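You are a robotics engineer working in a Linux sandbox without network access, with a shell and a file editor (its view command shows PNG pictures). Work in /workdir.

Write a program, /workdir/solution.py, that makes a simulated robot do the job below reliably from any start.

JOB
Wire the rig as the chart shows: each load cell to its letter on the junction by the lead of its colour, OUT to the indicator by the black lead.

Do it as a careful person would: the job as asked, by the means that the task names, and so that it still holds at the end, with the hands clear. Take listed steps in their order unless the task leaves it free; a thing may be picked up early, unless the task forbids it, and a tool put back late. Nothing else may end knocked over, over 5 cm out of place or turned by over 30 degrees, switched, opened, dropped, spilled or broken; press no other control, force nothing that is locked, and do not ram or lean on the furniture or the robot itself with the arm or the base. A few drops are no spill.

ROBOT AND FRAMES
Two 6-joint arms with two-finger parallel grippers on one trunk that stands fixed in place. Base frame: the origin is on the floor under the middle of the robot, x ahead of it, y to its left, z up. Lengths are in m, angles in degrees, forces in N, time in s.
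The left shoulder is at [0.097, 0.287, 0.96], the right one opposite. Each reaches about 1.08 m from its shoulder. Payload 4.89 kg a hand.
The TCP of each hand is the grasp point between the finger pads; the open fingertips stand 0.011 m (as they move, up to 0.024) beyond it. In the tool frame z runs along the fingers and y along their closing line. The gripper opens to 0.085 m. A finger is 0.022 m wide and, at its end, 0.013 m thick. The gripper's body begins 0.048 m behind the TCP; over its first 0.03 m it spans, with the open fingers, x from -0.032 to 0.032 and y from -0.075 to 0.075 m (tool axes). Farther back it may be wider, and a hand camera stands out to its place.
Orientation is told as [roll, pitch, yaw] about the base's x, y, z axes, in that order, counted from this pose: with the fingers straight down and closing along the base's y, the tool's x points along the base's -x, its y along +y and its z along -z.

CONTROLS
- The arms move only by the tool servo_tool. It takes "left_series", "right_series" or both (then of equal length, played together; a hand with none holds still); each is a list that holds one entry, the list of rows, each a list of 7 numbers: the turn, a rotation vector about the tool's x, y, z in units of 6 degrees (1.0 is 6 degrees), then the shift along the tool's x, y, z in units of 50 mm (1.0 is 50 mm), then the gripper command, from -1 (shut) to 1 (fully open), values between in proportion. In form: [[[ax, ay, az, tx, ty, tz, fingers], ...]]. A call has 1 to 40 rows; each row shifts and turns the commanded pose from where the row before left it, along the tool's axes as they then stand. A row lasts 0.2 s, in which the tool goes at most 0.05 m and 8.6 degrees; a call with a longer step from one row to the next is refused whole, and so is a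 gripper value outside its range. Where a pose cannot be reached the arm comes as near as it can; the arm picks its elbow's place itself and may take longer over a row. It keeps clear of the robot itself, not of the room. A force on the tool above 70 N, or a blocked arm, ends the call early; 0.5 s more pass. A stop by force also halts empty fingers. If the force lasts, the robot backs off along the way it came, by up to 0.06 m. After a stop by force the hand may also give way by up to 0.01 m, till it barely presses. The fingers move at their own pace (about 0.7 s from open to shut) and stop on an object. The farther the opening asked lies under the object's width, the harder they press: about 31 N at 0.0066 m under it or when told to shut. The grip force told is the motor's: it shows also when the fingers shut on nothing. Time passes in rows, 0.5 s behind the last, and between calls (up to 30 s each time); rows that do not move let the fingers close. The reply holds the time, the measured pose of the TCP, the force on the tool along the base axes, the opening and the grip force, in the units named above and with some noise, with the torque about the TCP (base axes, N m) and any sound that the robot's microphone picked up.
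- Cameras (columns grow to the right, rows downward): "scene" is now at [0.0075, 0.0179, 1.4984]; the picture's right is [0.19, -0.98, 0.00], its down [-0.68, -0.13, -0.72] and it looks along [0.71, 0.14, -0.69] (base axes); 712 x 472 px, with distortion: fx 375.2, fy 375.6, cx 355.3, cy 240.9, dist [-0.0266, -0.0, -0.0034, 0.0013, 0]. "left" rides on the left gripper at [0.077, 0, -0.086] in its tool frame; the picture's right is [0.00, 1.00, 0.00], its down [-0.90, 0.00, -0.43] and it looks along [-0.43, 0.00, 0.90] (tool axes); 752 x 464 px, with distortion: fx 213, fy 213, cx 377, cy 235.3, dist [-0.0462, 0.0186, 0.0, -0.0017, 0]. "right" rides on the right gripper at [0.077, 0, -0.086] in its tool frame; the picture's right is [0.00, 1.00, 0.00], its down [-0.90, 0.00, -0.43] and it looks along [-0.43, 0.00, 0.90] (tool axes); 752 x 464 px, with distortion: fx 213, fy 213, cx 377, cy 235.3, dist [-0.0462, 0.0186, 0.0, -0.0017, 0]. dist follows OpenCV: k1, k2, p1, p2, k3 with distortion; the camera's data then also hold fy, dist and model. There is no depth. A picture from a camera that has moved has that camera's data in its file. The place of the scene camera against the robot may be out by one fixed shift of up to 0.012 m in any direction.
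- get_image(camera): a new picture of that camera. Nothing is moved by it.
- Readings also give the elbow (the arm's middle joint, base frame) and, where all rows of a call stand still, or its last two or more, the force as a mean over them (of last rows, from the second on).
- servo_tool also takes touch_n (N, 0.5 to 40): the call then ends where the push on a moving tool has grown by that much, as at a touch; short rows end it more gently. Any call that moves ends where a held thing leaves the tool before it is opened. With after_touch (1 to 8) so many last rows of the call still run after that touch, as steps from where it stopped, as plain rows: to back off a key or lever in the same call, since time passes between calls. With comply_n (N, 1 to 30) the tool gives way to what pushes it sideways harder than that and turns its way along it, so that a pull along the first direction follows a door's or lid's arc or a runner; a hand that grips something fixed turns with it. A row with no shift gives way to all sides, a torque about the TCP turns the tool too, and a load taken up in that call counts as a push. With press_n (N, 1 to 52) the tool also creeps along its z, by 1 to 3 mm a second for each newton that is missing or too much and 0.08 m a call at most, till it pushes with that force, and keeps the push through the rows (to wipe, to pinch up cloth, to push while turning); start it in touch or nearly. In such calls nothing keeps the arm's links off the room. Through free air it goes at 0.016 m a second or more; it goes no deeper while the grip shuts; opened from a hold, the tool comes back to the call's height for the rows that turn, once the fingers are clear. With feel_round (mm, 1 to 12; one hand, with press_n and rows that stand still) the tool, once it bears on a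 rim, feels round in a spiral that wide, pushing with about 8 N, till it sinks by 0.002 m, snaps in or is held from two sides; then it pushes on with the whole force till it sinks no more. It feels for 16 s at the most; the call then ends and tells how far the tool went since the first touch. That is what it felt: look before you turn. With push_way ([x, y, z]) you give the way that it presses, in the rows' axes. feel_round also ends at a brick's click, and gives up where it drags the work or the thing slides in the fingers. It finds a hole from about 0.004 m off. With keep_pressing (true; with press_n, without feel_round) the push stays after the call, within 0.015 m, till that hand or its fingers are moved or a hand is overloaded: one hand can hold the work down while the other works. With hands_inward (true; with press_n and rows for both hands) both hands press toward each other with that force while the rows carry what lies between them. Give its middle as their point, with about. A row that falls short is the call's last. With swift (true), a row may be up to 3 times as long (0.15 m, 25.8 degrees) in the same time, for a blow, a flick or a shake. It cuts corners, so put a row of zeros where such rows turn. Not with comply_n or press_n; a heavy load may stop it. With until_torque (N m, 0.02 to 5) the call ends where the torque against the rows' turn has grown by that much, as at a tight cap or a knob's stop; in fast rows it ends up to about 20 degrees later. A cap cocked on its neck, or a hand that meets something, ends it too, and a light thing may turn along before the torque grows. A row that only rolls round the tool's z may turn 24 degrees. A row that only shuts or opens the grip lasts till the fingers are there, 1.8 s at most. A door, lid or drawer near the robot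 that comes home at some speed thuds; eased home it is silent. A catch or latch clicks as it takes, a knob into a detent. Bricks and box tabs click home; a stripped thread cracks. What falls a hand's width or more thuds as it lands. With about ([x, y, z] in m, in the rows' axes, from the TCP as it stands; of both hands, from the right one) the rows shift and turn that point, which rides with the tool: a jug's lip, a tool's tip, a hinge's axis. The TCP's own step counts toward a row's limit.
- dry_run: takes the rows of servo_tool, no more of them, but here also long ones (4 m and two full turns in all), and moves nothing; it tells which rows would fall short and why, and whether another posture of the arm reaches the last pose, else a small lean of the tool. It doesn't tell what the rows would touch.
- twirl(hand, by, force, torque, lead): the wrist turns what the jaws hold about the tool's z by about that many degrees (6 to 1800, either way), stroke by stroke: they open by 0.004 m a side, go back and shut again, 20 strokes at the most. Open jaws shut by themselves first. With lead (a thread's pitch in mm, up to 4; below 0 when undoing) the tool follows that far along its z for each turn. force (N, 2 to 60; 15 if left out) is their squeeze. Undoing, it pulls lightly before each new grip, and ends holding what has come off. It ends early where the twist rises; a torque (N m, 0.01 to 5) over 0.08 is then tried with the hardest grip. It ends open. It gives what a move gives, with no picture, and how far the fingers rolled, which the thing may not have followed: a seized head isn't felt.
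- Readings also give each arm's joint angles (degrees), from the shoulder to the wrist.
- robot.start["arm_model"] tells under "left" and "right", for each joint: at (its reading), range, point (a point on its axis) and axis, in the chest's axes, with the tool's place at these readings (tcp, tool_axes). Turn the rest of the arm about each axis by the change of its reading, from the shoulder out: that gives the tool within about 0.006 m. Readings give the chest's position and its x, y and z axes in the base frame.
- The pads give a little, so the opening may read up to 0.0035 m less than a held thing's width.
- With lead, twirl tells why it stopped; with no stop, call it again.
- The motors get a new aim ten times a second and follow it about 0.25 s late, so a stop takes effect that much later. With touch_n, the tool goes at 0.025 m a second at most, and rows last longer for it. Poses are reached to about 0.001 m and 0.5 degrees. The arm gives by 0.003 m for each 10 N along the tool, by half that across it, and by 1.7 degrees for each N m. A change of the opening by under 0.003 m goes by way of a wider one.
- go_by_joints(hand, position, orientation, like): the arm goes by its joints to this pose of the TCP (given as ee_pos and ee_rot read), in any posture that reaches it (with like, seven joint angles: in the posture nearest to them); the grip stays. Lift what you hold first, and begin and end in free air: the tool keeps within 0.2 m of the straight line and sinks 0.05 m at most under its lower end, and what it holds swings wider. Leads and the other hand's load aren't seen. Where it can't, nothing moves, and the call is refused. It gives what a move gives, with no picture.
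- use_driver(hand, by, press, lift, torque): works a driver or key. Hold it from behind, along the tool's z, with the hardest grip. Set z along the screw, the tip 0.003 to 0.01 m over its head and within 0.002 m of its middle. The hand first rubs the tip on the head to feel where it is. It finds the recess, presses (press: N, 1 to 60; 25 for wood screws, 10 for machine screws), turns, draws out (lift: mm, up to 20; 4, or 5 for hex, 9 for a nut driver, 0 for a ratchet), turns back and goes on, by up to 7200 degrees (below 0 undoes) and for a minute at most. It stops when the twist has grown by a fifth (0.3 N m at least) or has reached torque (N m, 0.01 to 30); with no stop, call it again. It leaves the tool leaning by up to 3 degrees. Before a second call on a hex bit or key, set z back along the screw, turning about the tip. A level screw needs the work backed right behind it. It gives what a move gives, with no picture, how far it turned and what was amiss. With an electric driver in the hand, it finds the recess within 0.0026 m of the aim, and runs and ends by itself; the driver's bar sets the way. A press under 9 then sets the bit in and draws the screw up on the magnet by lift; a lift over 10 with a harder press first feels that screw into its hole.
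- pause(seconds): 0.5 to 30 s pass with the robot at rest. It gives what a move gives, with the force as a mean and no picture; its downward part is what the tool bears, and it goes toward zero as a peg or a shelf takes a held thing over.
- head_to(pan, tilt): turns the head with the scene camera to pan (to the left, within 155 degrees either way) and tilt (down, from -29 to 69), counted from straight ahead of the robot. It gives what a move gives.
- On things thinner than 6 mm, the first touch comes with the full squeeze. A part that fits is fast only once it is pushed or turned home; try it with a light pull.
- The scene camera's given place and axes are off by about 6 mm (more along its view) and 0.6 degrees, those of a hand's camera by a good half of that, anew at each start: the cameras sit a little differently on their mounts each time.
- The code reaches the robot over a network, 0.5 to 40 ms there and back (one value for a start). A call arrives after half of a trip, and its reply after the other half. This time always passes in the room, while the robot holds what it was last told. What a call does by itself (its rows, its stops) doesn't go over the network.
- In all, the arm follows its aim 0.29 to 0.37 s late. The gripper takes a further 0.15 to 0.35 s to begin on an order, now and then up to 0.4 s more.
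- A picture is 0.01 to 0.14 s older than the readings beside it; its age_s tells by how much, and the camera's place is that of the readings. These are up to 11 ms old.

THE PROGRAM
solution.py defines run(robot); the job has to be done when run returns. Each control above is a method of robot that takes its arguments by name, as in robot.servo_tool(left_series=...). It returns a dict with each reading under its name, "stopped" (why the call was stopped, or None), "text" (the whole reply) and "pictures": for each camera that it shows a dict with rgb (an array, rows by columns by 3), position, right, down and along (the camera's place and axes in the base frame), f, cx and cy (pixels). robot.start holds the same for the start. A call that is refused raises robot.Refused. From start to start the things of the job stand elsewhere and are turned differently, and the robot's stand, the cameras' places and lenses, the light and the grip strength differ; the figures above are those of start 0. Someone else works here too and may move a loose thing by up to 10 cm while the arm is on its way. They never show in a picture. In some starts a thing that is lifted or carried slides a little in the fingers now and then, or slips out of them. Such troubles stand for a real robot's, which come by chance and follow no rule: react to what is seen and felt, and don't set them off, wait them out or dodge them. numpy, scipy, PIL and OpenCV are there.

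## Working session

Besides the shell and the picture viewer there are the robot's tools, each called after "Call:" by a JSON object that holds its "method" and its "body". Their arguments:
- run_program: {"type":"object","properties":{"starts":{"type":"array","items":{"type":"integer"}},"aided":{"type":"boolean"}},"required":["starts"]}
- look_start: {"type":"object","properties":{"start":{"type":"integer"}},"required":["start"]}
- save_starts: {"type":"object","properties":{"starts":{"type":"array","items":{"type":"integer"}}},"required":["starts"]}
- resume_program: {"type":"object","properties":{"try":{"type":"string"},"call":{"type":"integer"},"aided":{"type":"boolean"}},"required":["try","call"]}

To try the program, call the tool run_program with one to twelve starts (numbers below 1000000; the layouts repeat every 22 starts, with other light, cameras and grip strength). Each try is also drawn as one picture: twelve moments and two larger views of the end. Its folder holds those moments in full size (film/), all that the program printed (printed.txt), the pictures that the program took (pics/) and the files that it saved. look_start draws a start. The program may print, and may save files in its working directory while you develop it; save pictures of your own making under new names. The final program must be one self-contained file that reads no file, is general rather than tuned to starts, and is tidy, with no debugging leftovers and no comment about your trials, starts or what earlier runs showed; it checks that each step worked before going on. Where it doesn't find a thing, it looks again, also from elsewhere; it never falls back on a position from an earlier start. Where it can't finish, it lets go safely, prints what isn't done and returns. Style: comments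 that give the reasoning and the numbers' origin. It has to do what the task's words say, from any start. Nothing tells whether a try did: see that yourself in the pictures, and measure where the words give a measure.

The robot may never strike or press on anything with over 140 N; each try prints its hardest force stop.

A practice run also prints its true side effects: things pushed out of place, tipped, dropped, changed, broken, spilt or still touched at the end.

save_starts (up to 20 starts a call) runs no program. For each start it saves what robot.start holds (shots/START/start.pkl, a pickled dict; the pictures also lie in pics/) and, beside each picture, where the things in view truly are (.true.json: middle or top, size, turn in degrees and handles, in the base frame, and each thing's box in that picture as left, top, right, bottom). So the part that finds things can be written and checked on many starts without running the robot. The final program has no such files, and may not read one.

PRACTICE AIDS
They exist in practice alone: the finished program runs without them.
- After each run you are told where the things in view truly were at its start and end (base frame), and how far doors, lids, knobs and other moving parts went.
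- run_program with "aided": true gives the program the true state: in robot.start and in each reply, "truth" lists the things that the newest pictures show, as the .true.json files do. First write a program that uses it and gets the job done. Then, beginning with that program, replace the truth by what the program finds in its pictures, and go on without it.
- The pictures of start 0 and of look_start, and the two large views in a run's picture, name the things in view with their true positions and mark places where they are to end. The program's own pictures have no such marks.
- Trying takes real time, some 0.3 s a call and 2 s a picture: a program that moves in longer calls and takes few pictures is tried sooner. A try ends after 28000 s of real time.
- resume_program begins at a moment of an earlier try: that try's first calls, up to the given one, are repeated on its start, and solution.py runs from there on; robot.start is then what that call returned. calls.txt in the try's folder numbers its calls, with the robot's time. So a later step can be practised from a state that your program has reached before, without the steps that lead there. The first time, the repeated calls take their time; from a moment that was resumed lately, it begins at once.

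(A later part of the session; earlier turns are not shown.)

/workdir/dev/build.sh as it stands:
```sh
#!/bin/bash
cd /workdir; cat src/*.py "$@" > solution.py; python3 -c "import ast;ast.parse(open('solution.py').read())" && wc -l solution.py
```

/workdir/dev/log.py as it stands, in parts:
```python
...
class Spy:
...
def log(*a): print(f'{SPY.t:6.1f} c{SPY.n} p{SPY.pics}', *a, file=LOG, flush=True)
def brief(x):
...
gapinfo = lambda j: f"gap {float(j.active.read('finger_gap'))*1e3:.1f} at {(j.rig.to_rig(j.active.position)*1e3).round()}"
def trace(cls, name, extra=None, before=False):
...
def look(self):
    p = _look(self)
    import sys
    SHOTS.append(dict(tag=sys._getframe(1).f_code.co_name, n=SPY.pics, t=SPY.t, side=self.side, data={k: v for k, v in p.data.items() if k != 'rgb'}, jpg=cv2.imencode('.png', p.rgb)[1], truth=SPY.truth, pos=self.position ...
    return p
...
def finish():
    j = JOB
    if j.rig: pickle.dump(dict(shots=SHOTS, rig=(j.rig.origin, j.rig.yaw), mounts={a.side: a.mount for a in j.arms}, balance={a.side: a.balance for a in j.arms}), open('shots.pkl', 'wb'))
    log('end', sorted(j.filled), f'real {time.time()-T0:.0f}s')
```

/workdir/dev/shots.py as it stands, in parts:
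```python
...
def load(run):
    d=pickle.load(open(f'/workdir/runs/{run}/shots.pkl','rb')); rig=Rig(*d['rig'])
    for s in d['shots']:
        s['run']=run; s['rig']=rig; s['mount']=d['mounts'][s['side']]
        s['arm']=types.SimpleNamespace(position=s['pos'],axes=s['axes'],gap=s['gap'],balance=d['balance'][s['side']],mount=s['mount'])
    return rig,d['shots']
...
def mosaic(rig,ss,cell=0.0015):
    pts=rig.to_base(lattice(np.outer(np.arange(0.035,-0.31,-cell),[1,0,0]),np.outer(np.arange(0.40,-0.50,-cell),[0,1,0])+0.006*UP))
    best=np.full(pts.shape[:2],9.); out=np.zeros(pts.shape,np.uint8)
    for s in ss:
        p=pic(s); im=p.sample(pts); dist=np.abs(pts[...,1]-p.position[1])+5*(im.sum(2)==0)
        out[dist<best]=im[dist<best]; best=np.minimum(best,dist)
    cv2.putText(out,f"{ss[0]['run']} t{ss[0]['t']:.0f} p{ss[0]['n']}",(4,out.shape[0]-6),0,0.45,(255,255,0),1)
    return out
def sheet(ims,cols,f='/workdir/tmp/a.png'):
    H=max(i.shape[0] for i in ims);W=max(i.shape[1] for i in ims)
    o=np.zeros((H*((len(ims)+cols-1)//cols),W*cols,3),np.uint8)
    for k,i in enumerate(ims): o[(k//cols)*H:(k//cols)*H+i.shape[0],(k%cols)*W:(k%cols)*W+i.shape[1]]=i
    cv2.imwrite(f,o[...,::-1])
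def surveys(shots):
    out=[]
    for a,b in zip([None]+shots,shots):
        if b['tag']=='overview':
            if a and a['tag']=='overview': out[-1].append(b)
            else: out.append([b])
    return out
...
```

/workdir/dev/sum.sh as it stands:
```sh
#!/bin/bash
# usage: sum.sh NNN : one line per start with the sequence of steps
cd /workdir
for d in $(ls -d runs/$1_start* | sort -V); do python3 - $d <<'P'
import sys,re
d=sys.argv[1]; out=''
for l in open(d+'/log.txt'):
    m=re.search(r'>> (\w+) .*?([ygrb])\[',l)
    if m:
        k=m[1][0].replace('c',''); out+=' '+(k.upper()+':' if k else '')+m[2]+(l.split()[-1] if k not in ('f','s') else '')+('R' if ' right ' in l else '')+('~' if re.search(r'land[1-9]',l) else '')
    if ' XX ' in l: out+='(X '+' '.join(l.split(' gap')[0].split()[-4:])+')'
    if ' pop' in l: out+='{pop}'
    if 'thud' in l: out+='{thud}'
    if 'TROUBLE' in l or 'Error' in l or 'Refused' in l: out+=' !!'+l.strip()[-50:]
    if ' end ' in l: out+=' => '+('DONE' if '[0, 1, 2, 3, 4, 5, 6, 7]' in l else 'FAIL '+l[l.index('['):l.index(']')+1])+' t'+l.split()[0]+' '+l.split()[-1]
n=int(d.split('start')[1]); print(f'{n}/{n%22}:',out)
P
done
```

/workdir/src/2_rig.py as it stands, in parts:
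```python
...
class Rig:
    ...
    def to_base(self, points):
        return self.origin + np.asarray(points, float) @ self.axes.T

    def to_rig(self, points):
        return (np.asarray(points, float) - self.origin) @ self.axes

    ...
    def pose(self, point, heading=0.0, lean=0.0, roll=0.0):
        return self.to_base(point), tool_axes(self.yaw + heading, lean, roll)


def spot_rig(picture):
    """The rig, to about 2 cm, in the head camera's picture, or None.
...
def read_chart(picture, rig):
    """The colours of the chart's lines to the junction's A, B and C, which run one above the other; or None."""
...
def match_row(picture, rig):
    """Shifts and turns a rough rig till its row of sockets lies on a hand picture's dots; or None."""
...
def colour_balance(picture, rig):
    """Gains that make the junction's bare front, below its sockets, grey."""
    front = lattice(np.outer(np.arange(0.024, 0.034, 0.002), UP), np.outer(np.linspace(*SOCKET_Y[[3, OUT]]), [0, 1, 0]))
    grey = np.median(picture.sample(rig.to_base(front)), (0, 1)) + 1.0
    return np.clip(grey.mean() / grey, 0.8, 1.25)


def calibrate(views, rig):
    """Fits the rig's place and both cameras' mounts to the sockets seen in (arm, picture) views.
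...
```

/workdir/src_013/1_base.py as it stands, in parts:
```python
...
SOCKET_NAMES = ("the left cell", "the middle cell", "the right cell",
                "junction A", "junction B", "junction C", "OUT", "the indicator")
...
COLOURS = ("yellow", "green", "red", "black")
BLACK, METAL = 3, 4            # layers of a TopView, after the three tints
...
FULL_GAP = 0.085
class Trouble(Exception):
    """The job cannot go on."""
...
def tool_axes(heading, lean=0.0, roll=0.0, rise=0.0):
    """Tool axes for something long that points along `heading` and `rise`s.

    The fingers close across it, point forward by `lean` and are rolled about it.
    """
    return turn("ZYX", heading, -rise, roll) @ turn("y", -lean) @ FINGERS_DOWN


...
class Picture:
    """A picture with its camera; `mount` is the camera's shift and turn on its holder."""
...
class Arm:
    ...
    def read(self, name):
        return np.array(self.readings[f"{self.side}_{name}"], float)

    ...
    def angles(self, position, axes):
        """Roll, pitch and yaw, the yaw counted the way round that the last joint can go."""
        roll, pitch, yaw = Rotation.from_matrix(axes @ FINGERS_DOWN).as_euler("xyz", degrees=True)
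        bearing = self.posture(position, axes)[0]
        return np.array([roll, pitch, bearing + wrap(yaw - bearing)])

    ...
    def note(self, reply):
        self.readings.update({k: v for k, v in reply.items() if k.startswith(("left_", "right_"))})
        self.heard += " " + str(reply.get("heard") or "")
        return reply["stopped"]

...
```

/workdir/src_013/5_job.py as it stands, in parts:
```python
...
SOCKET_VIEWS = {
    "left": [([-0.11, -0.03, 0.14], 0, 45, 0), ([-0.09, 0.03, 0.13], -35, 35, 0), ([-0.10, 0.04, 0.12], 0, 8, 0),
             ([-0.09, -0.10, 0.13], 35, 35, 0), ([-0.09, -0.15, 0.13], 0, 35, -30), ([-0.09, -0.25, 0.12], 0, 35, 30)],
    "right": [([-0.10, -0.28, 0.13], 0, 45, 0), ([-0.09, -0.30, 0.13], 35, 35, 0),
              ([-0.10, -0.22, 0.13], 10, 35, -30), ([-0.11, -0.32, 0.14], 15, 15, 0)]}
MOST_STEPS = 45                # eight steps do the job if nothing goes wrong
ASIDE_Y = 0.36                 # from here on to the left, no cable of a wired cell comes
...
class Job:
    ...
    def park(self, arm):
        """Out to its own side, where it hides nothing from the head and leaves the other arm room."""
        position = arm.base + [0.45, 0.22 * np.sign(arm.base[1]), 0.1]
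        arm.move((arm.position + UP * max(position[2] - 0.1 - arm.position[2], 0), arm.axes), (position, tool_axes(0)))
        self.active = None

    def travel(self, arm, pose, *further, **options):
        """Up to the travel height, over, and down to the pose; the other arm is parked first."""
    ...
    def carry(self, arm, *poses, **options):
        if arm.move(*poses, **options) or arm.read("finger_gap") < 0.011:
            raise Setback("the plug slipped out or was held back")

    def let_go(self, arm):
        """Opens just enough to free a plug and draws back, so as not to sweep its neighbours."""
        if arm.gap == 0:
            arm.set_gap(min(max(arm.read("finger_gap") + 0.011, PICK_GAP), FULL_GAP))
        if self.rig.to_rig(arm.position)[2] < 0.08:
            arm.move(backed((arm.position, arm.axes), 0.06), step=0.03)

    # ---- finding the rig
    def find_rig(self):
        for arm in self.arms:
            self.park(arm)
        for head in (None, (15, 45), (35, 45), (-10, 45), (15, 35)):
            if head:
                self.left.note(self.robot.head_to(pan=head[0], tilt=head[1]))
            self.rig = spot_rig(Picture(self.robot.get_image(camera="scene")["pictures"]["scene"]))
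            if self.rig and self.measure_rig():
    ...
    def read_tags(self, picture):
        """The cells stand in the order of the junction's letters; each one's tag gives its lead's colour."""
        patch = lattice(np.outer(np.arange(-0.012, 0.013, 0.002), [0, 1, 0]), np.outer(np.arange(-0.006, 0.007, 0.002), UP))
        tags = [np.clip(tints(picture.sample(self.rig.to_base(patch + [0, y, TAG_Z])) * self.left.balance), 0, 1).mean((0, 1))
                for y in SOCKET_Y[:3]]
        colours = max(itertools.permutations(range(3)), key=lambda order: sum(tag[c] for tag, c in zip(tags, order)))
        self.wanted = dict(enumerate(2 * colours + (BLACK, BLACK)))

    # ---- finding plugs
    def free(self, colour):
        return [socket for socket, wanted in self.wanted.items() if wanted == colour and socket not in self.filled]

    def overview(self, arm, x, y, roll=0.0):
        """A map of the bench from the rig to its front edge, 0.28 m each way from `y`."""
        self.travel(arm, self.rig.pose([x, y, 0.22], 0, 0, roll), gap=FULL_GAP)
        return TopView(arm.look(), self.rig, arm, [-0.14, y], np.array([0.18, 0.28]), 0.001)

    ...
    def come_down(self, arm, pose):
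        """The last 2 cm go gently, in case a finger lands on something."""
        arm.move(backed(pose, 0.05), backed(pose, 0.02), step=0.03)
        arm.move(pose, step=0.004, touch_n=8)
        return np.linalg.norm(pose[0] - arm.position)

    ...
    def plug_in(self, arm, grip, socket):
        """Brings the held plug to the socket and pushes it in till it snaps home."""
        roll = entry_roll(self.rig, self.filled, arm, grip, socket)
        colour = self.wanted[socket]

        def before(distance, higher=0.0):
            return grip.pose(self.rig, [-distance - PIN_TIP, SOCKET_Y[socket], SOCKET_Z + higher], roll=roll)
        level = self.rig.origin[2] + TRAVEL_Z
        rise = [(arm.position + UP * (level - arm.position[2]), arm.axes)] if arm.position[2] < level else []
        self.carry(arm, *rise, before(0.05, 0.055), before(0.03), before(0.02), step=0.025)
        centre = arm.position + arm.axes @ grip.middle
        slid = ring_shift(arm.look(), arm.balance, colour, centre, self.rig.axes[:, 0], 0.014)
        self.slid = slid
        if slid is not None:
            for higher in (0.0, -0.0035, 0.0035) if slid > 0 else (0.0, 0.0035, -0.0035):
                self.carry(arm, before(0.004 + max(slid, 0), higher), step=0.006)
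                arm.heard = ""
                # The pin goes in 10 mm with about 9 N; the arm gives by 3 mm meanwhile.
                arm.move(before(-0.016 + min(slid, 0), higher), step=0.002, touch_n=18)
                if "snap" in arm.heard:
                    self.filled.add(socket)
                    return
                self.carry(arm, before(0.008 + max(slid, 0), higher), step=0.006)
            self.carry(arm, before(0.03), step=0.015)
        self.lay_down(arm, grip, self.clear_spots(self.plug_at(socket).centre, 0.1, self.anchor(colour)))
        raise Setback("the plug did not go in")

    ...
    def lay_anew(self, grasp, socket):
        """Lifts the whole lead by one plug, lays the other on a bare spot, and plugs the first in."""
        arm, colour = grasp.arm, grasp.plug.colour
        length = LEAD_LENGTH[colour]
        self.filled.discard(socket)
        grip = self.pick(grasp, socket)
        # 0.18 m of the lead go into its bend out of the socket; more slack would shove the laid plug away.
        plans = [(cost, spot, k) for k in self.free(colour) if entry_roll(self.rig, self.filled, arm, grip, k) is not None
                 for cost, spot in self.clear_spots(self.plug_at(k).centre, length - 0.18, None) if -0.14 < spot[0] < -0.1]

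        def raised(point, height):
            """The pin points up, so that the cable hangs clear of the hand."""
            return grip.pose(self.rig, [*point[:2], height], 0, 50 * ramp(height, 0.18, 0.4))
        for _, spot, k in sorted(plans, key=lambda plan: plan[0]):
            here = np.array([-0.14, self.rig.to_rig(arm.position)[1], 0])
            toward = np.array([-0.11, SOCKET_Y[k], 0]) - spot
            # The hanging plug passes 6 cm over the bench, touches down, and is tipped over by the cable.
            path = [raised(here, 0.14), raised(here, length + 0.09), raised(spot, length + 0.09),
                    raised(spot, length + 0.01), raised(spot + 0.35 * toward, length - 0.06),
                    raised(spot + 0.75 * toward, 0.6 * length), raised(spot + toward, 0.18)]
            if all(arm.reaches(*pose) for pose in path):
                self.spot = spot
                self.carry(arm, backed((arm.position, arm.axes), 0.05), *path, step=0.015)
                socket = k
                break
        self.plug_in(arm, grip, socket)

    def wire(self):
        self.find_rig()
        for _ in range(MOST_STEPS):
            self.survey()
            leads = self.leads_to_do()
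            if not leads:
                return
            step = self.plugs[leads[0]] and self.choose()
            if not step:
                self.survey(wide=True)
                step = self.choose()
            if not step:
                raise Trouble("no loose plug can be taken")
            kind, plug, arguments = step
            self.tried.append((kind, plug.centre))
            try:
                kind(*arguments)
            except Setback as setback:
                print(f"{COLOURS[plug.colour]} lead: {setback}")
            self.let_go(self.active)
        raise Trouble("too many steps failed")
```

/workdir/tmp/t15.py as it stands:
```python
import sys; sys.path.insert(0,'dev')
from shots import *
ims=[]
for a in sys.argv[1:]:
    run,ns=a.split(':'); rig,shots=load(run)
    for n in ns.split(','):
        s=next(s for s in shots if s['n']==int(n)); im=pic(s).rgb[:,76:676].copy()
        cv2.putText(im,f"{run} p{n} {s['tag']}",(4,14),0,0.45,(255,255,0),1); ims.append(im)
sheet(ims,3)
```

```bash
cd /workdir && cat > tmp/ed.py <<'E'
def sub(path, old, new):
    s=open(path).read(); assert s.count(old)==1,(path,old[:50],s.count(old)); open(path,'w').write(s.replace(old,new))
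def cut(path, a, b, new):
    s=open(path).read(); i=s.index(a); j=s.index(b,i) if b else len(s); open(path,'w').write(s[:i]+new+s[j:])
J='src/5_job.py'
E
python3 - <<'E'
exec(open('tmp/ed.py').read())
cut(J,'    # ---- finding the rig','    # ---- finding plugs','''    def bring_down(self, arm):
        """After a setback, a plug still held above the sockets' height is taken down, not dropped."""
        x, y, z = self.rig.to_rig(arm.position)
        if arm.gap == 0 and arm.read("finger_gap") > LEAST_HOLD and z > 0.065:
            heading = arm.angles(arm.position, arm.axes)[2]
            self.come_down(arm, (self.rig.to_base([np.clip(x, -0.2, -0.09), y, 0.032]), tool_axes(heading)))

    # ---- finding the rig
    def head_pictures(self):
        for head in (None, (15, 45), (35, 45), (-10, 45), (15, 35)):
            if head:
                self.left.note(self.robot.head_to(pan=head[0], tilt=head[1]))
            yield Picture(self.robot.get_image(camera="scene")["pictures"]["scene"])

    def find_rig(self):
        """Finds the sockets, and which colour belongs in each."""
        for arm in self.arms:
            self.park(arm)
        for picture in self.head_pictures():
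            self.rig = spot_rig(picture)
            cells = self.rig and self.measure_rig()
            if cells:
                break
        else:
            raise Trouble("the rig was not found")
        charts = (read_chart(view, self.rig) for view in itertools.chain([picture], self.head_pictures()))
        letters = next(filter(None, charts), None)
        if not letters:
            print("The chart can't be read; the cells are taken to stand in the order of their letters.")
        self.wanted = dict(enumerate(cells + (letters or cells) + (BLACK, BLACK)))

    def measure_rig(self):
        """Measures the roughly known rig with both hands' cameras; returns the cells' colours, or None."""
        views = []
        for arm in self.arms:
            for point, *angles in SOCKET_VIEWS[arm.side]:
                self.travel(arm, self.rig.pose(point, *angles), gap=FULL_GAP)
                views.append((arm, arm.look()))
                if len(views) == 1:
                    self.rig = match_row(views[0][1], self.rig)
                    if not self.rig:
                        self.park(arm)
                        return None
        self.park(self.active)
        self.rig, good_views, miss = calibrate(views, self.rig)
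        if good_views < 2 or miss > 0.4:
            return None
        pictures = {arm: Picture(picture.data, arm.mount) for arm, picture in views[::-1]}
        for arm in self.arms:
            arm.balance = colour_balance(pictures[arm], self.rig)
        return read_tags(pictures[self.left], self.rig, self.left.balance)

''')
sub(J,'arm.read("finger_gap") < 0.011:','arm.read("finger_gap") < LEAST_HOLD:')
sub(J,"MOST_STEPS = 45                # eight steps do the job if nothing goes wrong","MOST_STEPS = 45                # nine steps do the job if nothing goes wrong\nLEAST_HOLD = 0.011             # fingers closer than this hold a boot (8 mm) or less, not a plug")
sub(J,"        self.slid = slid\n","")
sub(J,"                self.spot = spot\n","")
cut(J,'            except Setback as setback:',None,'''            except Setback as setback:
                print(f"The {COLOURS[plug.colour]} lead: {setback}; looking again.")
                self.bring_down(self.active)
            self.let_go(self.active)
        raise Trouble("too many steps failed")

    def stand_clear(self):
        if self.active:
            self.bring_down(self.active)
            self.let_go(self.active)
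            self.park(self.active)


def run(robot):
    job = Job(robot)
    try:
        job.wire()
        print("All eight plugs are seen to be home.")
    except (Trouble, robot.Refused) as trouble:
        print(f"Not finished: {trouble}.")
        for socket in sorted(set(job.wanted) - job.filled):
            print(f"The {COLOURS[job.wanted[socket]]} lead is not in {SOCKET_NAMES[socket]}.")
    finally:
        job.stand_clear()
''')
E
cat > dev/tail_x2.py <<'E'
print = lambda *a, **k: (__builtins__['print'] if isinstance(__builtins__, dict) else __builtins__.print)(*a, **k) if k else log('PRINT', *a)
_rs = ring_shift; SLID = [None]
def ring_shift(*a):
    r = _rs(*a)
    if a[-1] == 0.014: SLID[0] = r and round(r * 1000, 1)
    return r
trace(Job, 'survey', lambda j: brief(j.plugs) + ' F' + ''.join(map(str, sorted(j.filled)))); trace(Job, 'close_look'); trace(Job, 'pick', gapinfo)
trace(Job, 'plug_in', lambda j: f'slid {SLID[0]} ' + gapinfo(j)); trace(Job, 'lay_down', lambda j: f'slid {SLID[0]}')
for n in ('connect', 'fetch', 'lay_anew', 'set_aside'): trace(Job, n, before=True)
_pi = Job.plug_in
def plug_in(self, arm, grip, socket): arm.grip = grip; return _pi(self, arm, grip, socket)
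Job.plug_in = plug_in
MOST_STEPS = 30
_run = run
_init = Job.__init__
def init(self, robot):
    global JOB
    JOB = self; _init(self, robot)
Job.__init__ = init
def run(robot):
    global SPY
    SPY = Spy(robot); SPY.Refused = robot.Refused
    try: _run(SPY)
    except Exception: log(traceback.format_exc())
    finish()
E
sed -i "s/'TROUBLE' in l/'Not finished' in l or 'chart' in l/; s/    if 'thud' in l/    if 'its limit' in l: out+='{FORCE}'\n    if 'thud' in l/" dev/sum.sh
dev/build.sh dev/log.py dev/tail_x2.py
```

```text
1194 solution.py
```

Call:
{"method": "run_program", "body": {"starts": [67,69,70,73,75,83,84,85,86,87,94,98], "aided": false}}

```text
start 67: the program ran to its end; ended at 864 s after 538 calls; force stops 0; side effects: none; picture: runs/014_start67/film.png
truly, at the start (base frame, m): red lead middle [0.765, 0.208, 0.745]; red plug middle [0.69, 0.315, 0.748], turned 25.0 degrees; red plug middle [0.736, 0.329, 0.748], turned 23.0 degrees; black lead middle [0.806, 0.268, 0.743]; black plug middle [0.791, 0.391, 0.748], turned -4.0 degrees; black plug middle [0.843, 0.386, 0.748], turned 173.0 degrees; yellow lead middle [0.712, -0.165, 0.743]; yellow plug middle [0.687, -0.029, 0.748], turned 0.0 degrees; yellow plug middle [0.739, -0.029, 0.748], turned 0.0 degrees; green lead middle [0.766, -0.014, 0.743]; green plug middle [0.726, 0.119, 0.748], turned 167.0 degrees; green plug middle [0.775, 0.106, 0.748], turned -13.0 degrees
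truly, at the end (base frame, m): red lead middle [0.773, 0.196, 0.763]; red plug middle [0.88, 0.28, 0.78], turned -90.0 degrees; red plug middle [0.88, 0.093, 0.78], turned 88.0 degrees; black lead middle [0.762, 0.001, 0.757]; black plug middle [0.879, 0.049, 0.779], turned 81.0 degrees; black plug middle [0.879, -0.055, 0.779], turned 31.0 degrees; yellow lead middle [0.762, 0.312, 0.765]; yellow plug middle [0.879, 0.45, 0.78], turned 126.0 degrees; yellow plug middle [0.88, 0.181, 0.78], turned 114.0 degrees; green lead middle [0.766, 0.246, 0.757]; green plug middle [0.879, 0.366, 0.78], turned 89.0 degrees; green plug middle [0.88, 0.137, 0.78], turned -33.0 degrees; yellow duster middle [0.765, -0.497, 0.765]

start 69: the program ran to its end; ended at 754 s after 480 calls; force stops 0; side effects: none; picture: runs/014_start69/film.png
truly, at the start (base frame, m): red lead middle [0.683, 0.251, 0.743]; red plug middle [0.656, 0.373, 0.748], turned -6.0 degrees; red plug middle [0.707, 0.367, 0.748], turned -6.0 degrees; black lead middle [0.741, 0.362, 0.743]; black plug middle [0.728, 0.488, 0.748], turned -34.0 degrees; black plug middle [0.771, 0.459, 0.748], turned -34.0 degrees; yellow lead middle [0.737, 0.078, 0.743]; yellow plug middle [0.713, 0.21, 0.748], turned 7.0 degrees; yellow plug middle [0.764, 0.217, 0.748], turned 7.0 degrees; green lead middle [0.852, -0.044, 0.743]; green plug middle [0.788, 0.065, 0.748], turned -150.0 degrees; green plug middle [0.833, 0.092, 0.748], turned 30.0 degrees
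truly, at the end (base frame, m): red lead middle [0.785, 0.233, 0.767]; red plug middle [0.88, 0.143, 0.78], turned 90.0 degrees; red plug middle [0.88, 0.33, 0.78], turned -78.0 degrees; black lead middle [0.785, 0.044, 0.78]; black plug middle [0.88, -0.005, 0.78], turned -81.0 degrees; black plug middle [0.88, 0.099, 0.78], turned 105.0 degrees; yellow lead middle [0.761, 0.358, 0.761]; yellow plug middle [0.879, 0.5, 0.78], turned 88.0 degrees; yellow plug middle [0.88, 0.231, 0.78], turned -101.0 degrees; green lead middle [0.764, 0.303, 0.768]; green plug middle [0.879, 0.415, 0.78], turned 16.0 degrees; green plug middle [0.879, 0.188, 0.78], turned 91.0 degrees; knurled weight top middle [0.3, 0.835, 0.768], turned 90.0 degrees; yellow duster middle [0.765, -0.447, 0.765]

start 70: the program ran to its end; ended at 643 s after 398 calls; force stops 0; side effects: none; picture: runs/014_start70/film.png
truly, at the start (base frame, m): red lead middle [0.718, 0.228, 0.745]; red plug middle [0.659, 0.343, 0.748], turned 15.0 degrees; red plug middle [0.709, 0.356, 0.747], turned 14.0 degrees; black lead middle [0.749, 0.315, 0.743]; black plug middle [0.757, 0.438, 0.748], turned -16.0 degrees; black plug middle [0.807, 0.424, 0.748], turned -15.0 degrees; yellow lead middle [0.729, -0.007, 0.743]; yellow plug middle [0.659, 0.113, 0.748], turned 20.0 degrees; yellow plug middle [0.708, 0.13, 0.748], turned 20.0 degrees; green lead middle [0.829, -0.044, 0.743]; green plug middle [0.796, 0.085, 0.748], turned -179.0 degrees; green plug middle [0.848, 0.088, 0.748], turned 177.0 degrees
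truly, at the end (base frame, m): red lead middle [0.766, 0.201, 0.76]; red plug middle [0.88, 0.28, 0.78], turned 90.0 degrees; red plug middle [0.88, 0.093, 0.78], turned 90.0 degrees; black lead middle [0.762, 0.0, 0.759]; black plug middle [0.88, 0.049, 0.78], turned -96.0 degrees; black plug middle [0.88, -0.055, 0.78], turned 84.0 degrees; yellow lead middle [0.771, 0.319, 0.777]; yellow plug middle [0.88, 0.45, 0.78], turned -88.0 degrees; yellow plug middle [0.88, 0.181, 0.78], turned 100.0 degrees; green lead middle [0.764, 0.248, 0.764]; green plug middle [0.879, 0.364, 0.78], turned 109.0 degrees; green plug middle [0.88, 0.138, 0.78], turned 91.0 degrees; yellow duster middle [0.765, -0.497, 0.765]

start 73: the program ran to its end; ended at 414 s after 265 calls; force stops 0; side effects: none; picture: runs/014_start73/film.png
truly, at the start (base frame, m): red lead middle [0.723, 0.126, 0.744]; red plug middle [0.683, 0.25, 0.748], turned 7.0 degrees; red plug middle [0.734, 0.252, 0.748], turned 9.0 degrees; black lead middle [0.769, 0.213, 0.743]; black plug middle [0.751, 0.334, 0.748], turned -2.0 degrees; black plug middle [0.803, 0.333, 0.748], turned -4.0 degrees; yellow lead middle [0.679, -0.169, 0.743]; yellow plug middle [0.659, -0.032, 0.748], turned -2.0 degrees; yellow plug middle [0.711, -0.034, 0.748], turned -2.0 degrees; green lead middle [0.8, -0.161, 0.743]; green plug middle [0.813, -0.028, 0.748], turned 163.0 degrees; green plug middle [0.862, -0.043, 0.748], turned -16.0 degrees
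truly, at the end (base frame, m): red lead middle [0.779, 0.152, 0.762]; red plug middle [0.88, 0.23, 0.78], turned 92.0 degrees; red plug middle [0.88, 0.043, 0.78], turned 88.0 degrees; black lead middle [0.762, -0.051, 0.759]; black plug middle [0.88, -0.001, 0.78], turned -86.0 degrees; black plug middle [0.88, -0.105, 0.78], turned 98.0 degrees; yellow lead middle [0.768, 0.251, 0.77]; yellow plug middle [0.879, 0.399, 0.78], turned 117.0 degrees; yellow plug middle [0.88, 0.131, 0.78], turned -83.0 degrees; green lead middle [0.781, 0.164, 0.758]; green plug middle [0.88, 0.315, 0.78], turned -89.0 degrees; green plug middle [0.88, 0.087, 0.78], turned 79.0 degrees; yellow duster middle [0.765, -0.547, 0.765]; power bank middle [0.5, 0.925, 0.748], turned 12.0 degrees

start 75: the program ran to its end; ended at 416 s after 263 calls; force stops 0; side effects: none; picture: runs/014_start75/film.png
truly, at the start (base frame, m): red lead middle [0.743, 0.399, 0.743]; red plug middle [0.702, 0.512, 0.748], turned 23.0 degrees; red plug middle [0.75, 0.532, 0.748], turned 23.0 degrees; black lead middle [0.795, 0.212, 0.743]; black plug middle [0.776, 0.334, 0.748], turned -3.0 degrees; black plug middle [0.828, 0.331, 0.748], turned -1.0 degrees; yellow lead middle [0.719, -0.043, 0.743]; yellow plug middle [0.681, 0.09, 0.748], turned 5.0 degrees; yellow plug middle [0.733, 0.095, 0.748], turned 6.0 degrees; green lead middle [0.864, -0.002, 0.743]; green plug middle [0.833, 0.123, 0.748], turned -174.0 degrees; green plug middle [0.877, 0.135, 0.748], turned 11.0 degrees
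truly, at the end (base frame, m): red lead middle [0.79, 0.236, 0.769]; red plug middle [0.88, 0.33, 0.78], turned 3.0 degrees; red plug middle [0.88, 0.143, 0.78], turned 91.0 degrees; black lead middle [0.767, 0.042, 0.769]; black plug middle [0.88, -0.005, 0.78], turned -90.0 degrees; black plug middle [0.88, 0.099, 0.78], turned -96.0 degrees; yellow lead middle [0.763, 0.365, 0.759]; yellow plug middle [0.88, 0.5, 0.78], turned -82.0 degrees; yellow plug middle [0.88, 0.231, 0.78], turned 91.0 degrees; green lead middle [0.763, 0.305, 0.757]; green plug middle [0.88, 0.415, 0.78], turned 90.0 degrees; green plug middle [0.88, 0.187, 0.78], turned -77.0 degrees; yellow duster middle [0.765, -0.447, 0.765]

start 83: the program ran to its end; ended at 741 s after 475 calls; force stops 0; side effects: none; picture: runs/014_start83/film.png
truly, at the start (base frame, m): red lead middle [0.79, 0.417, 0.743]; red plug middle [0.79, 0.546, 0.748], turned -12.0 degrees; red plug middle [0.841, 0.535, 0.748], turned -12.0 degrees; black lead middle [0.788, 0.255, 0.743]; black plug middle [0.774, 0.35, 0.748], turned -18.0 degrees; black plug middle [0.824, 0.334, 0.748], turned -18.0 degrees; yellow lead middle [0.753, 0.007, 0.743]; yellow plug middle [0.672, 0.12, 0.748], turned 25.0 degrees; yellow plug middle [0.719, 0.142, 0.748], turned 25.0 degrees; green lead middle [0.854, 0.084, 0.743]; green plug middle [0.794, 0.192, 0.748], turned -148.0 degrees; green plug middle [0.838, 0.22, 0.748], turned 34.0 degrees
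truly, at the end (base frame, m): red lead middle [0.791, 0.237, 0.772]; red plug middle [0.88, 0.33, 0.78], turned -57.0 degrees; red plug middle [0.88, 0.143, 0.78], turned 78.0 degrees; black lead middle [0.792, 0.024, 0.769]; black plug middle [0.88, -0.005, 0.78], turned -93.0 degrees; black plug middle [0.88, 0.099, 0.78], turned -108.0 degrees; yellow lead middle [0.787, 0.36, 0.774]; yellow plug middle [0.879, 0.232, 0.779], turned -75.0 degrees; yellow plug middle [0.877, 0.5, 0.781], turned 101.0 degrees; green lead middle [0.764, 0.315, 0.757]; green plug middle [0.88, 0.415, 0.78], turned -83.0 degrees; green plug middle [0.88, 0.187, 0.78], turned 86.0 degrees; knurled weight top middle [0.3, 0.835, 0.768], turned 90.0 degrees; yellow duster middle [0.765, -0.447, 0.765]

start 84: the program ran to its end; ended at 650 s after 404 calls; force stops 1, the hardest at 70 N; side effects: none; picture: runs/014_start84/film.png
truly, at the start (base frame, m): red lead middle [0.785, 0.374, 0.744]; red plug middle [0.716, 0.48, 0.748], turned -160.0 degrees; red plug middle [0.762, 0.503, 0.748], turned -159.0 degrees; black lead middle [0.816, 0.315, 0.743]; black plug middle [0.804, 0.437, 0.748], turned -3.0 degrees; black plug middle [0.856, 0.433, 0.748], turned -4.0 degrees; yellow lead middle [0.697, -0.158, 0.743]; yellow plug middle [0.676, -0.021, 0.748], turned -2.0 degrees; yellow plug middle [0.728, -0.023, 0.748], turned -2.0 degrees; green lead middle [0.819, -0.036, 0.743]; green plug middle [0.752, 0.08, 0.748], turned -161.0 degrees; green plug middle [0.801, 0.097, 0.748], turned 20.0 degrees
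truly, at the end (base frame, m): red lead middle [0.793, 0.221, 0.774]; red plug middle [0.88, 0.28, 0.78], turned -91.0 degrees; red plug middle [0.88, 0.093, 0.78], turned -95.0 degrees; black lead middle [0.762, -0.001, 0.76]; black plug middle [0.88, 0.049, 0.78], turned -87.0 degrees; black plug middle [0.88, -0.055, 0.78], turned 102.0 degrees; yellow lead middle [0.79, 0.299, 0.765]; yellow plug middle [0.88, 0.181, 0.779], turned -85.0 degrees; yellow plug middle [0.88, 0.45, 0.78], turned 89.0 degrees; green lead middle [0.772, 0.236, 0.765]; green plug middle [0.88, 0.365, 0.78], turned 88.0 degrees; green plug middle [0.88, 0.137, 0.78], turned 92.0 degrees; knurled weight top middle [0.3, 0.785, 0.768], turned 90.0 degrees; yellow duster middle [0.765, -0.497, 0.765]

start 85: the program ran to its end; ended at 858 s after 572 calls; force stops 0; side effects: none; picture: runs/014_start85/film.png
truly, at the start (base frame, m): red lead middle [0.645, 0.343, 0.743]; red plug middle [0.654, 0.472, 0.748], turned -16.0 degrees; red plug middle [0.704, 0.458, 0.748], turned -16.0 degrees; black lead middle [0.724, 0.25, 0.743]; black plug middle [0.772, 0.364, 0.748], turned -35.0 degrees; black plug middle [0.815, 0.334, 0.748], turned -35.0 degrees; yellow lead middle [0.752, -0.041, 0.744]; yellow plug middle [0.681, 0.077, 0.748], turned -158.0 degrees; yellow plug middle [0.729, 0.097, 0.748], turned -158.0 degrees; green lead middle [0.802, -0.127, 0.744]; green plug middle [0.831, 0.002, 0.748], turned -169.0 degrees; green plug middle [0.88, -0.017, 0.748], turned 156.0 degrees
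truly, at the end (base frame, m): red lead middle [0.791, 0.164, 0.778]; red plug middle [0.88, 0.28, 0.78], turned -89.0 degrees; red plug middle [0.88, 0.093, 0.78], turned 92.0 degrees; black lead middle [0.785, 0.162, 0.777]; black plug middle [0.777, 0.302, 0.755], turned 7.0 degrees; black plug middle [0.794, 0.243, 0.753], turned -21.0 degrees; yellow lead middle [0.812, 0.311, 0.762]; yellow plug middle [0.878, 0.182, 0.78], turned 85.0 degrees; yellow plug middle [0.88, 0.45, 0.78], turned -89.0 degrees; green lead middle [0.792, 0.26, 0.756]; green plug middle [0.88, 0.138, 0.78], turned -92.0 degrees; green plug middle [0.88, 0.365, 0.78], turned -89.0 degrees; yellow duster middle [0.765, -0.497, 0.765]

start 86: the program ran to its end; ended at 760 s after 506 calls; force stops 0; side effects: none; picture: runs/014_start86/film.png
truly, at the start (base frame, m): red lead middle [0.772, 0.398, 0.743]; red plug middle [0.763, 0.505, 0.748], turned 21.0 degrees; red plug middle [0.812, 0.523, 0.748], turned 21.0 degrees; black lead middle [0.818, 0.31, 0.743]; black plug middle [0.799, 0.432, 0.748], turned -3.0 degrees; black plug middle [0.851, 0.429, 0.748], turned -3.0 degrees; yellow lead middle [0.819, -0.118, 0.743]; yellow plug middle [0.796, 0.019, 0.748], turned -172.0 degrees; yellow plug middle [0.847, 0.018, 0.748], turned -1.0 degrees; green lead middle [0.795, 0.033, 0.743]; green plug middle [0.818, 0.164, 0.748], turned 157.0 degrees; green plug middle [0.866, 0.146, 0.748], turned 158.0 degrees
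truly, at the end (base frame, m): red lead middle [0.79, 0.194, 0.773]; red plug middle [0.88, 0.28, 0.78], turned -2.0 degrees; red plug middle [0.88, 0.093, 0.78], turned -97.0 degrees; black lead middle [0.773, 0.0, 0.758]; black plug middle [0.88, -0.055, 0.78], turned -84.0 degrees; black plug middle [0.88, 0.049, 0.78], turned 86.0 degrees; yellow lead middle [0.775, 0.282, 0.758]; yellow plug middle [0.879, 0.449, 0.78], turned -83.0 degrees; yellow plug middle [0.88, 0.181, 0.78], turned -91.0 degrees; green lead middle [0.762, 0.251, 0.758]; green plug middle [0.88, 0.365, 0.78], turned -88.0 degrees; green plug middle [0.88, 0.137, 0.78], turned 72.0 degrees; yellow duster middle [0.765, -0.497, 0.765]

start 87: the program ran to its end; ended at 444 s after 280 calls; force stops 0; side effects: none; picture: runs/014_start87/film.png
truly, at the start (base frame, m): red lead middle [0.689, 0.365, 0.743]; red plug middle [0.653, 0.488, 0.748], turned 5.0 degrees; red plug middle [0.704, 0.493, 0.748], turned 5.0 degrees; black lead middle [0.831, 0.225, 0.743]; black plug middle [0.79, 0.343, 0.748], turned 7.0 degrees; black plug middle [0.842, 0.349, 0.748], turned 7.0 degrees; yellow lead middle [0.715, -0.044, 0.743]; yellow plug middle [0.67, 0.087, 0.748], turned 8.0 degrees; yellow plug middle [0.721, 0.095, 0.748], turned -172.0 degrees; green lead middle [0.801, -0.018, 0.743]; green plug middle [0.814, 0.115, 0.748], turned -16.0 degrees; green plug middle [0.864, 0.1, 0.748], turned -17.0 degrees
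truly, at the end (base frame, m): red lead middle [0.789, 0.231, 0.767]; red plug middle [0.88, 0.33, 0.78], turned -80.0 degrees; red plug middle [0.88, 0.143, 0.78], turned 92.0 degrees; black lead middle [0.762, 0.051, 0.76]; black plug middle [0.88, 0.099, 0.78], turned 171.0 degrees; black plug middle [0.88, -0.005, 0.779], turned 86.0 degrees; yellow lead middle [0.762, 0.361, 0.759]; yellow plug middle [0.88, 0.5, 0.78], turned -90.0 degrees; yellow plug middle [0.88, 0.231, 0.78], turned 87.0 degrees; green lead middle [0.763, 0.299, 0.757]; green plug middle [0.88, 0.415, 0.78], turned -89.0 degrees; green plug middle [0.88, 0.187, 0.78], turned -90.0 degrees; knurled weight top middle [0.3, 0.835, 0.768], turned 90.0 degrees; yellow duster middle [0.765, -0.447, 0.765]

start 94: the program ran to its end; ended at 435 s after 267 calls; force stops 0; side effects: none; picture: runs/014_start94/film.png
truly, at the start (base frame, m): red lead middle [0.694, 0.248, 0.743]; red plug middle [0.674, 0.376, 0.748], turned -3.0 degrees; red plug middle [0.726, 0.373, 0.748], turned -3.0 degrees; black lead middle [0.761, 0.135, 0.743]; black plug middle [0.812, 0.248, 0.748], turned -37.0 degrees; black plug middle [0.854, 0.217, 0.748], turned -36.0 degrees; yellow lead middle [0.756, -0.149, 0.744]; yellow plug middle [0.659, -0.049, 0.748], turned 33.0 degrees; yellow plug middle [0.702, -0.021, 0.747], turned 33.0 degrees; green lead middle [0.842, -0.146, 0.764]; green plug middle [0.792, -0.054, 0.747], turned -163.0 degrees; green plug middle [0.838, -0.04, 0.748], turned 16.0 degrees
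truly, at the end (base frame, m): red lead middle [0.785, 0.129, 0.769]; red plug middle [0.88, 0.23, 0.78], turned 59.0 degrees; red plug middle [0.88, 0.043, 0.78], turned 97.0 degrees; black lead middle [0.762, -0.049, 0.759]; black plug middle [0.88, -0.001, 0.78], turned -88.0 degrees; black plug middle [0.88, -0.105, 0.78], turned 88.0 degrees; yellow lead middle [0.762, 0.263, 0.758]; yellow plug middle [0.88, 0.4, 0.78], turned -89.0 degrees; yellow plug middle [0.879, 0.131, 0.78], turned -90.0 degrees; green lead middle [0.799, 0.182, 0.775]; green plug middle [0.88, 0.315, 0.78], turned 90.0 degrees; green plug middle [0.88, 0.087, 0.78], turned -89.0 degrees; yellow duster middle [0.765, -0.547, 0.765]

start 98: the program ran to its end; ended at 483 s after 305 calls; force stops 0; side effects: none; picture: runs/014_start98/film.png
truly, at the start (base frame, m): red lead middle [0.716, 0.262, 0.743]; red plug middle [0.665, 0.38, 0.748], turned 12.0 degrees; red plug middle [0.715, 0.391, 0.748], turned 12.0 degrees; black lead middle [0.841, 0.269, 0.743]; black plug middle [0.827, 0.392, 0.748], turned -5.0 degrees; black plug middle [0.878, 0.387, 0.748], turned -5.0 degrees; yellow lead middle [0.746, -0.07, 0.745]; yellow plug middle [0.677, 0.051, 0.748], turned 19.0 degrees; yellow plug middle [0.724, 0.066, 0.748], turned 17.0 degrees; green lead middle [0.778, -0.087, 0.744]; green plug middle [0.828, 0.037, 0.748], turned -32.0 degrees; green plug middle [0.872, 0.008, 0.748], turned -34.0 degrees
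truly, at the end (base frame, m): red lead middle [0.797, 0.207, 0.777]; red plug middle [0.88, 0.28, 0.78], turned 70.0 degrees; red plug middle [0.88, 0.093, 0.78], turned 88.0 degrees; black lead middle [0.762, -0.001, 0.759]; black plug middle [0.88, 0.049, 0.78], turned -92.0 degrees; black plug middle [0.88, -0.055, 0.78], turned 106.0 degrees; yellow lead middle [0.792, 0.29, 0.776]; yellow plug middle [0.88, 0.45, 0.78], turned -89.0 degrees; yellow plug middle [0.88, 0.181, 0.78], turned 90.0 degrees; green lead middle [0.799, 0.242, 0.779]; green plug middle [0.88, 0.365, 0.78], turned -88.0 degrees; green plug middle [0.88, 0.137, 0.78], turned -91.0 degrees; yellow duster middle [0.765, -0.497, 0.765]
```

```bash
cd /workdir; dev/sum.sh 014
```

```text
67/1:  S:b y0 y3~(X did not go in) y3~(X on the plug alone) y3~(X on the plug alone) y3~(X on the plug alone) y3 g1~(X did not go in) g1~ L:g1{pop} g4 r2~ F:r(X or was held back) r2{pop} L:r2{pop} r2 L:b6 b7 => DONE t863.9 1409s
69/3:  S:b(X in the fingers' way) S:b y0~ y3 g1 g4 r2~(X in the fingers' way) r2~(X did not go in) r2~ y0{pop} F:r{pop}(X or was held back) r5(X did not go in) r5 L:r5{pop} r2 L:b6 b7 => DONE t753.8 1137s
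70/4:  S:b y0 y3~ g1 g4 r2~(X did not go in) r2~{pop} F:y y0(X did not go in) y0 L:r2{pop} r2 L:b6 b7 => DONE t643.5 975s
73/7:  S:b y0 y3 g1 g4 r2~ r5 L:b6 b7 => DONE t414.3 645s
75/9:  S:b y0 y3 g1 g4 r2 r5 L:b6 b7 => DONE t416.1 614s
83/17:  S:b(X on the plug alone) S:b~ y0 y3 g1 F:g{pop} y3(X in the fingers' way) y3(X in the fingers' way) F:y(X in the fingers' way) y3(X in the fingers' way) F:y(X in the fingers' way) y3(X in the fingers' way) L:y0{pop} y0 g4~ r2 F:r r5 L:b6 b7 => DONE t740.7 1043s
84/18:  S:b~ y0 y3~(X in the fingers' way) y3~(X in the fingers' way) F:y{FORCE}(X or was held back) y3(X in the fingers' way) F:y(X in the fingers' way) y3(X in the fingers' way) L:y0{pop} y0 g1 g4 r2 r5 L:b6 b7 => DONE t650.0 879s
85/19:  S:b y0 y3 g1~(X on the plug alone) g1~{pop}(X did not go in) y3 g4 F:g{pop} F:y{pop}(X or was held back) F:y(X or was held back) F:y(X or was held back) L:y0{pop} y0(X did not go in) y0 g1~ g4 r2 r5(X did not go in) r5(X did not go in) r5 !!13 PRINT Not finished: no loose plug can be taken. => FAIL [0, 1, 2, 3, 4, 5] t858.2 1396s
86/20:  S:b y0 F:y y3 g1~(X in the fingers' way) g1(X in the fingers' way) F:g(X in the fingers' way) F:g{pop} y3 g1 g4(X taken as it lies) g4(X taken as it lies) F:g(X or was held back) y3{pop} F:g{pop} y3 g4 r2 r5 L:b6 b7 => DONE t760.0 1111s
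87/21:  S:b y0 y3 g1 F:g g4 r2 r5 L:b6 b7 => DONE t444.1 632s
94/6:  S:b y0 y3~ g1~ g4 r2 r5 L:b6 b7 => DONE t435.1 643s
98/10:  S:b y0 F:y y3 g1~ g4 r2 r5 L:b6 b7R => DONE t482.8 747s
```

```bash
cd /workdir && python3 - <<'E'
import sys; sys.path.insert(0,'dev')
from shots import *
rig,shots=load('014_start85'); S=surveys(shots); print(len(S))
sheet([mosaic(rig,s,0.002) for s in S[:20]],4)
E
```

```text
17
```

View /workdir/tmp/a.png

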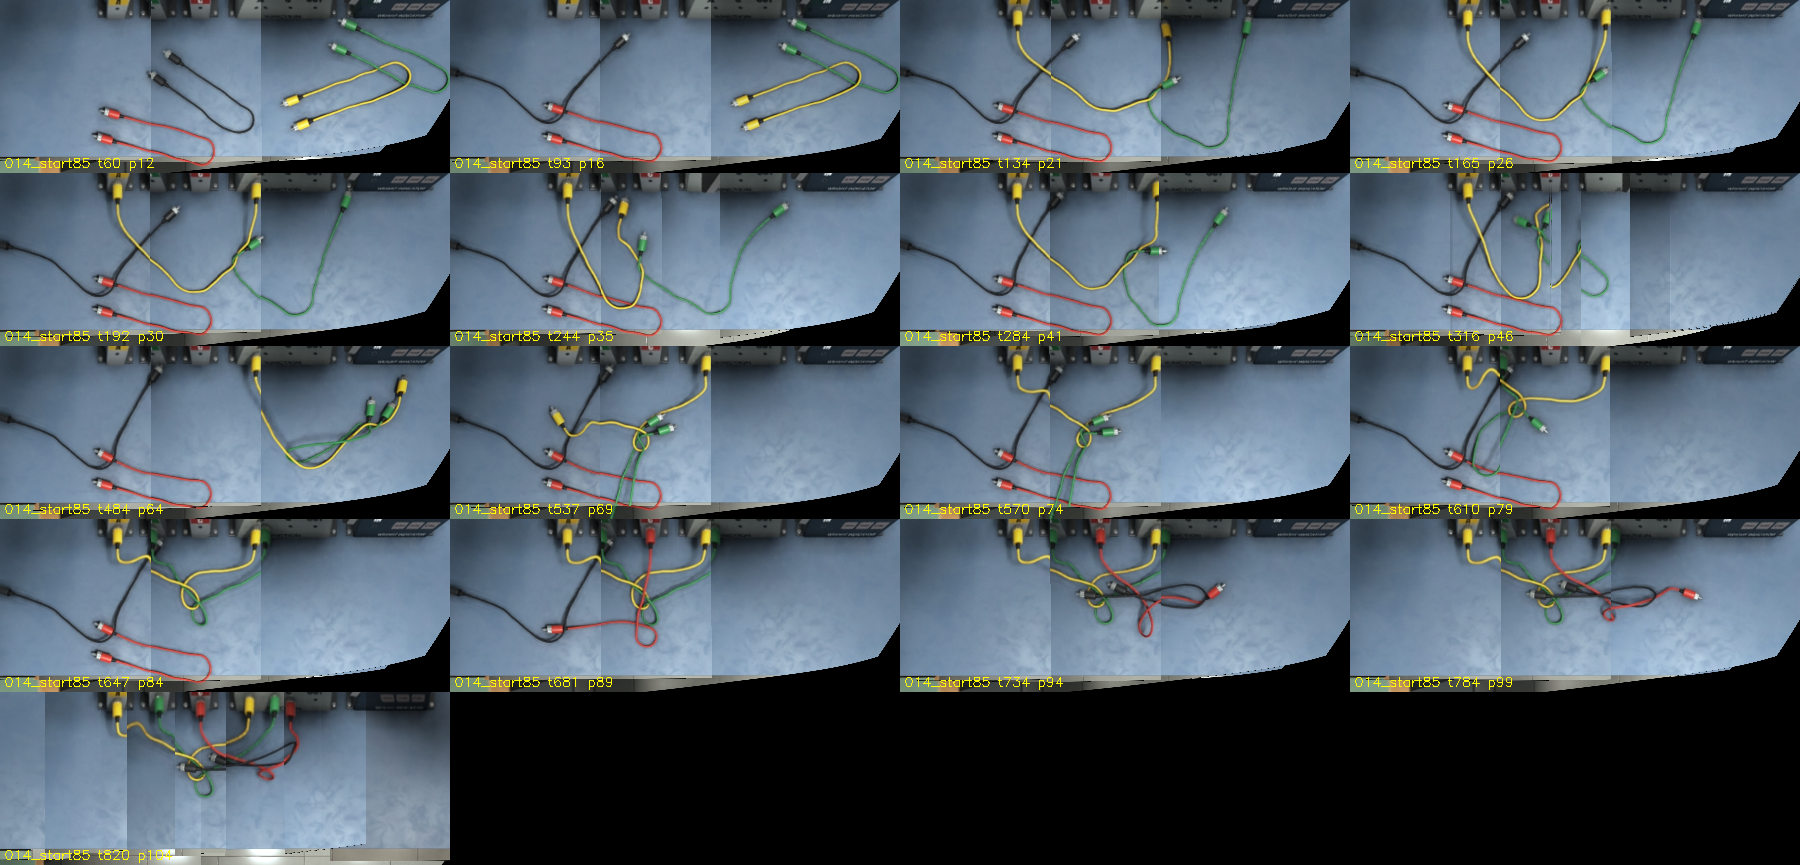

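```bash
cd /workdir && for s in 83 84 86; do grep -B4 "XX.*fingers' way\|its limit" runs/014_start$s/log.txt | grep "close_look\|XX\|limit\|>> fetch" | cut -c1-150 | head -7; echo; done; grep -ho "slid [-0-9.]*" runs/01[234]*/log.txt | awk '{v=$2; if (v<0.02 && v>-0.02) v*=1000; printf "%d\n", v}' | sort -n | uniq -c | tr '\n' ';'
```

```text
 267.7 c178 p41 close_look -> y[-79,-149,8 h326 r0 s0.77] 
 271.0 c180 p41 XX connect something is in the fingers' way gap 26.9 at [ -86. -143.   41.]
 289.6 c193 p45 close_look -> y[-78,-148,8 h323 r0 s0.78] 
 293.0 c195 p45 XX connect something is in the fingers' way gap 27.0 at [ -85. -144.   41.]
 303.7 c205 p48 >> fetch left [0.8085 0.1889 0.7692]  0.029 y[-78,-148,8 h324 r0 s0.71]
 311.6 c208 p48 XX fetch something is in the fingers' way gap 28.4 at [ -89. -139.   41.]
 329.1 c221 p52 close_look -> y[-77,-148,8 h321 r-0 s0.79] 

 151.6 c95 p24 close_look -> y[-157,-196,8 h282 r-0 s0.62] 
 157.5 c99 p24 XX connect something is in the fingers' way gap 27.1 at [-159. -180.   37.]
 174.9 c112 p28 close_look -> y[-157,-196,8 h281 r0 s0.64] 
 178.1 c114 p28 XX connect something is in the fingers' way gap 27.1 at [-157. -182.   38.]
 189.9 c124 p31 >> fetch left [0.7333 0.0941 0.7689]  0.036 y[-157,-195,8 h281 r0 s0.62]
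 200.7 c129 p31    ! servo_tool None row 5 (left hand): the force on the tool passed its limit at 70 N (the readings [0.3, 0.6, 1.3]
 219.6 c143 p35 close_look -> y[-155,-198,8 h281 r0 s0.63] 

 218.5 c139 p32 close_look -> g[-96,8,8 h64 r0 s0.72] 
 226.0 c143 p32 XX connect something is in the fingers' way gap 26.3 at [-97.   5.  34.]
 244.6 c156 p36 close_look -> g[-99,5,8 h67 r0 s0.86] 
 247.7 c158 p36 XX connect something is in the fingers' way gap 26.7 at [-100.   -1.   41.]
 258.9 c168 p39 >> fetch left [0.7908 0.2751 0.7687]  0.031 g[-99,4,8 h69 r0 s0.63]
 266.1 c171 p39 XX fetch something is in the fingers' way gap 30.9 at [-105.   -9.   41.]

      1 -11;      1 -7;      1 -6;      5 -5;      9 -4;     21 -3;     36 -2;     64 -1;    153 0;     33 1;     28 2;     11 3;      4 4;      1 7;      2 8;      1 9;
```

```bash
cd /workdir && python3 tmp/t15.py 014_start83:41 014_start84:24 014_start86:32
```

```text
(no output)
```

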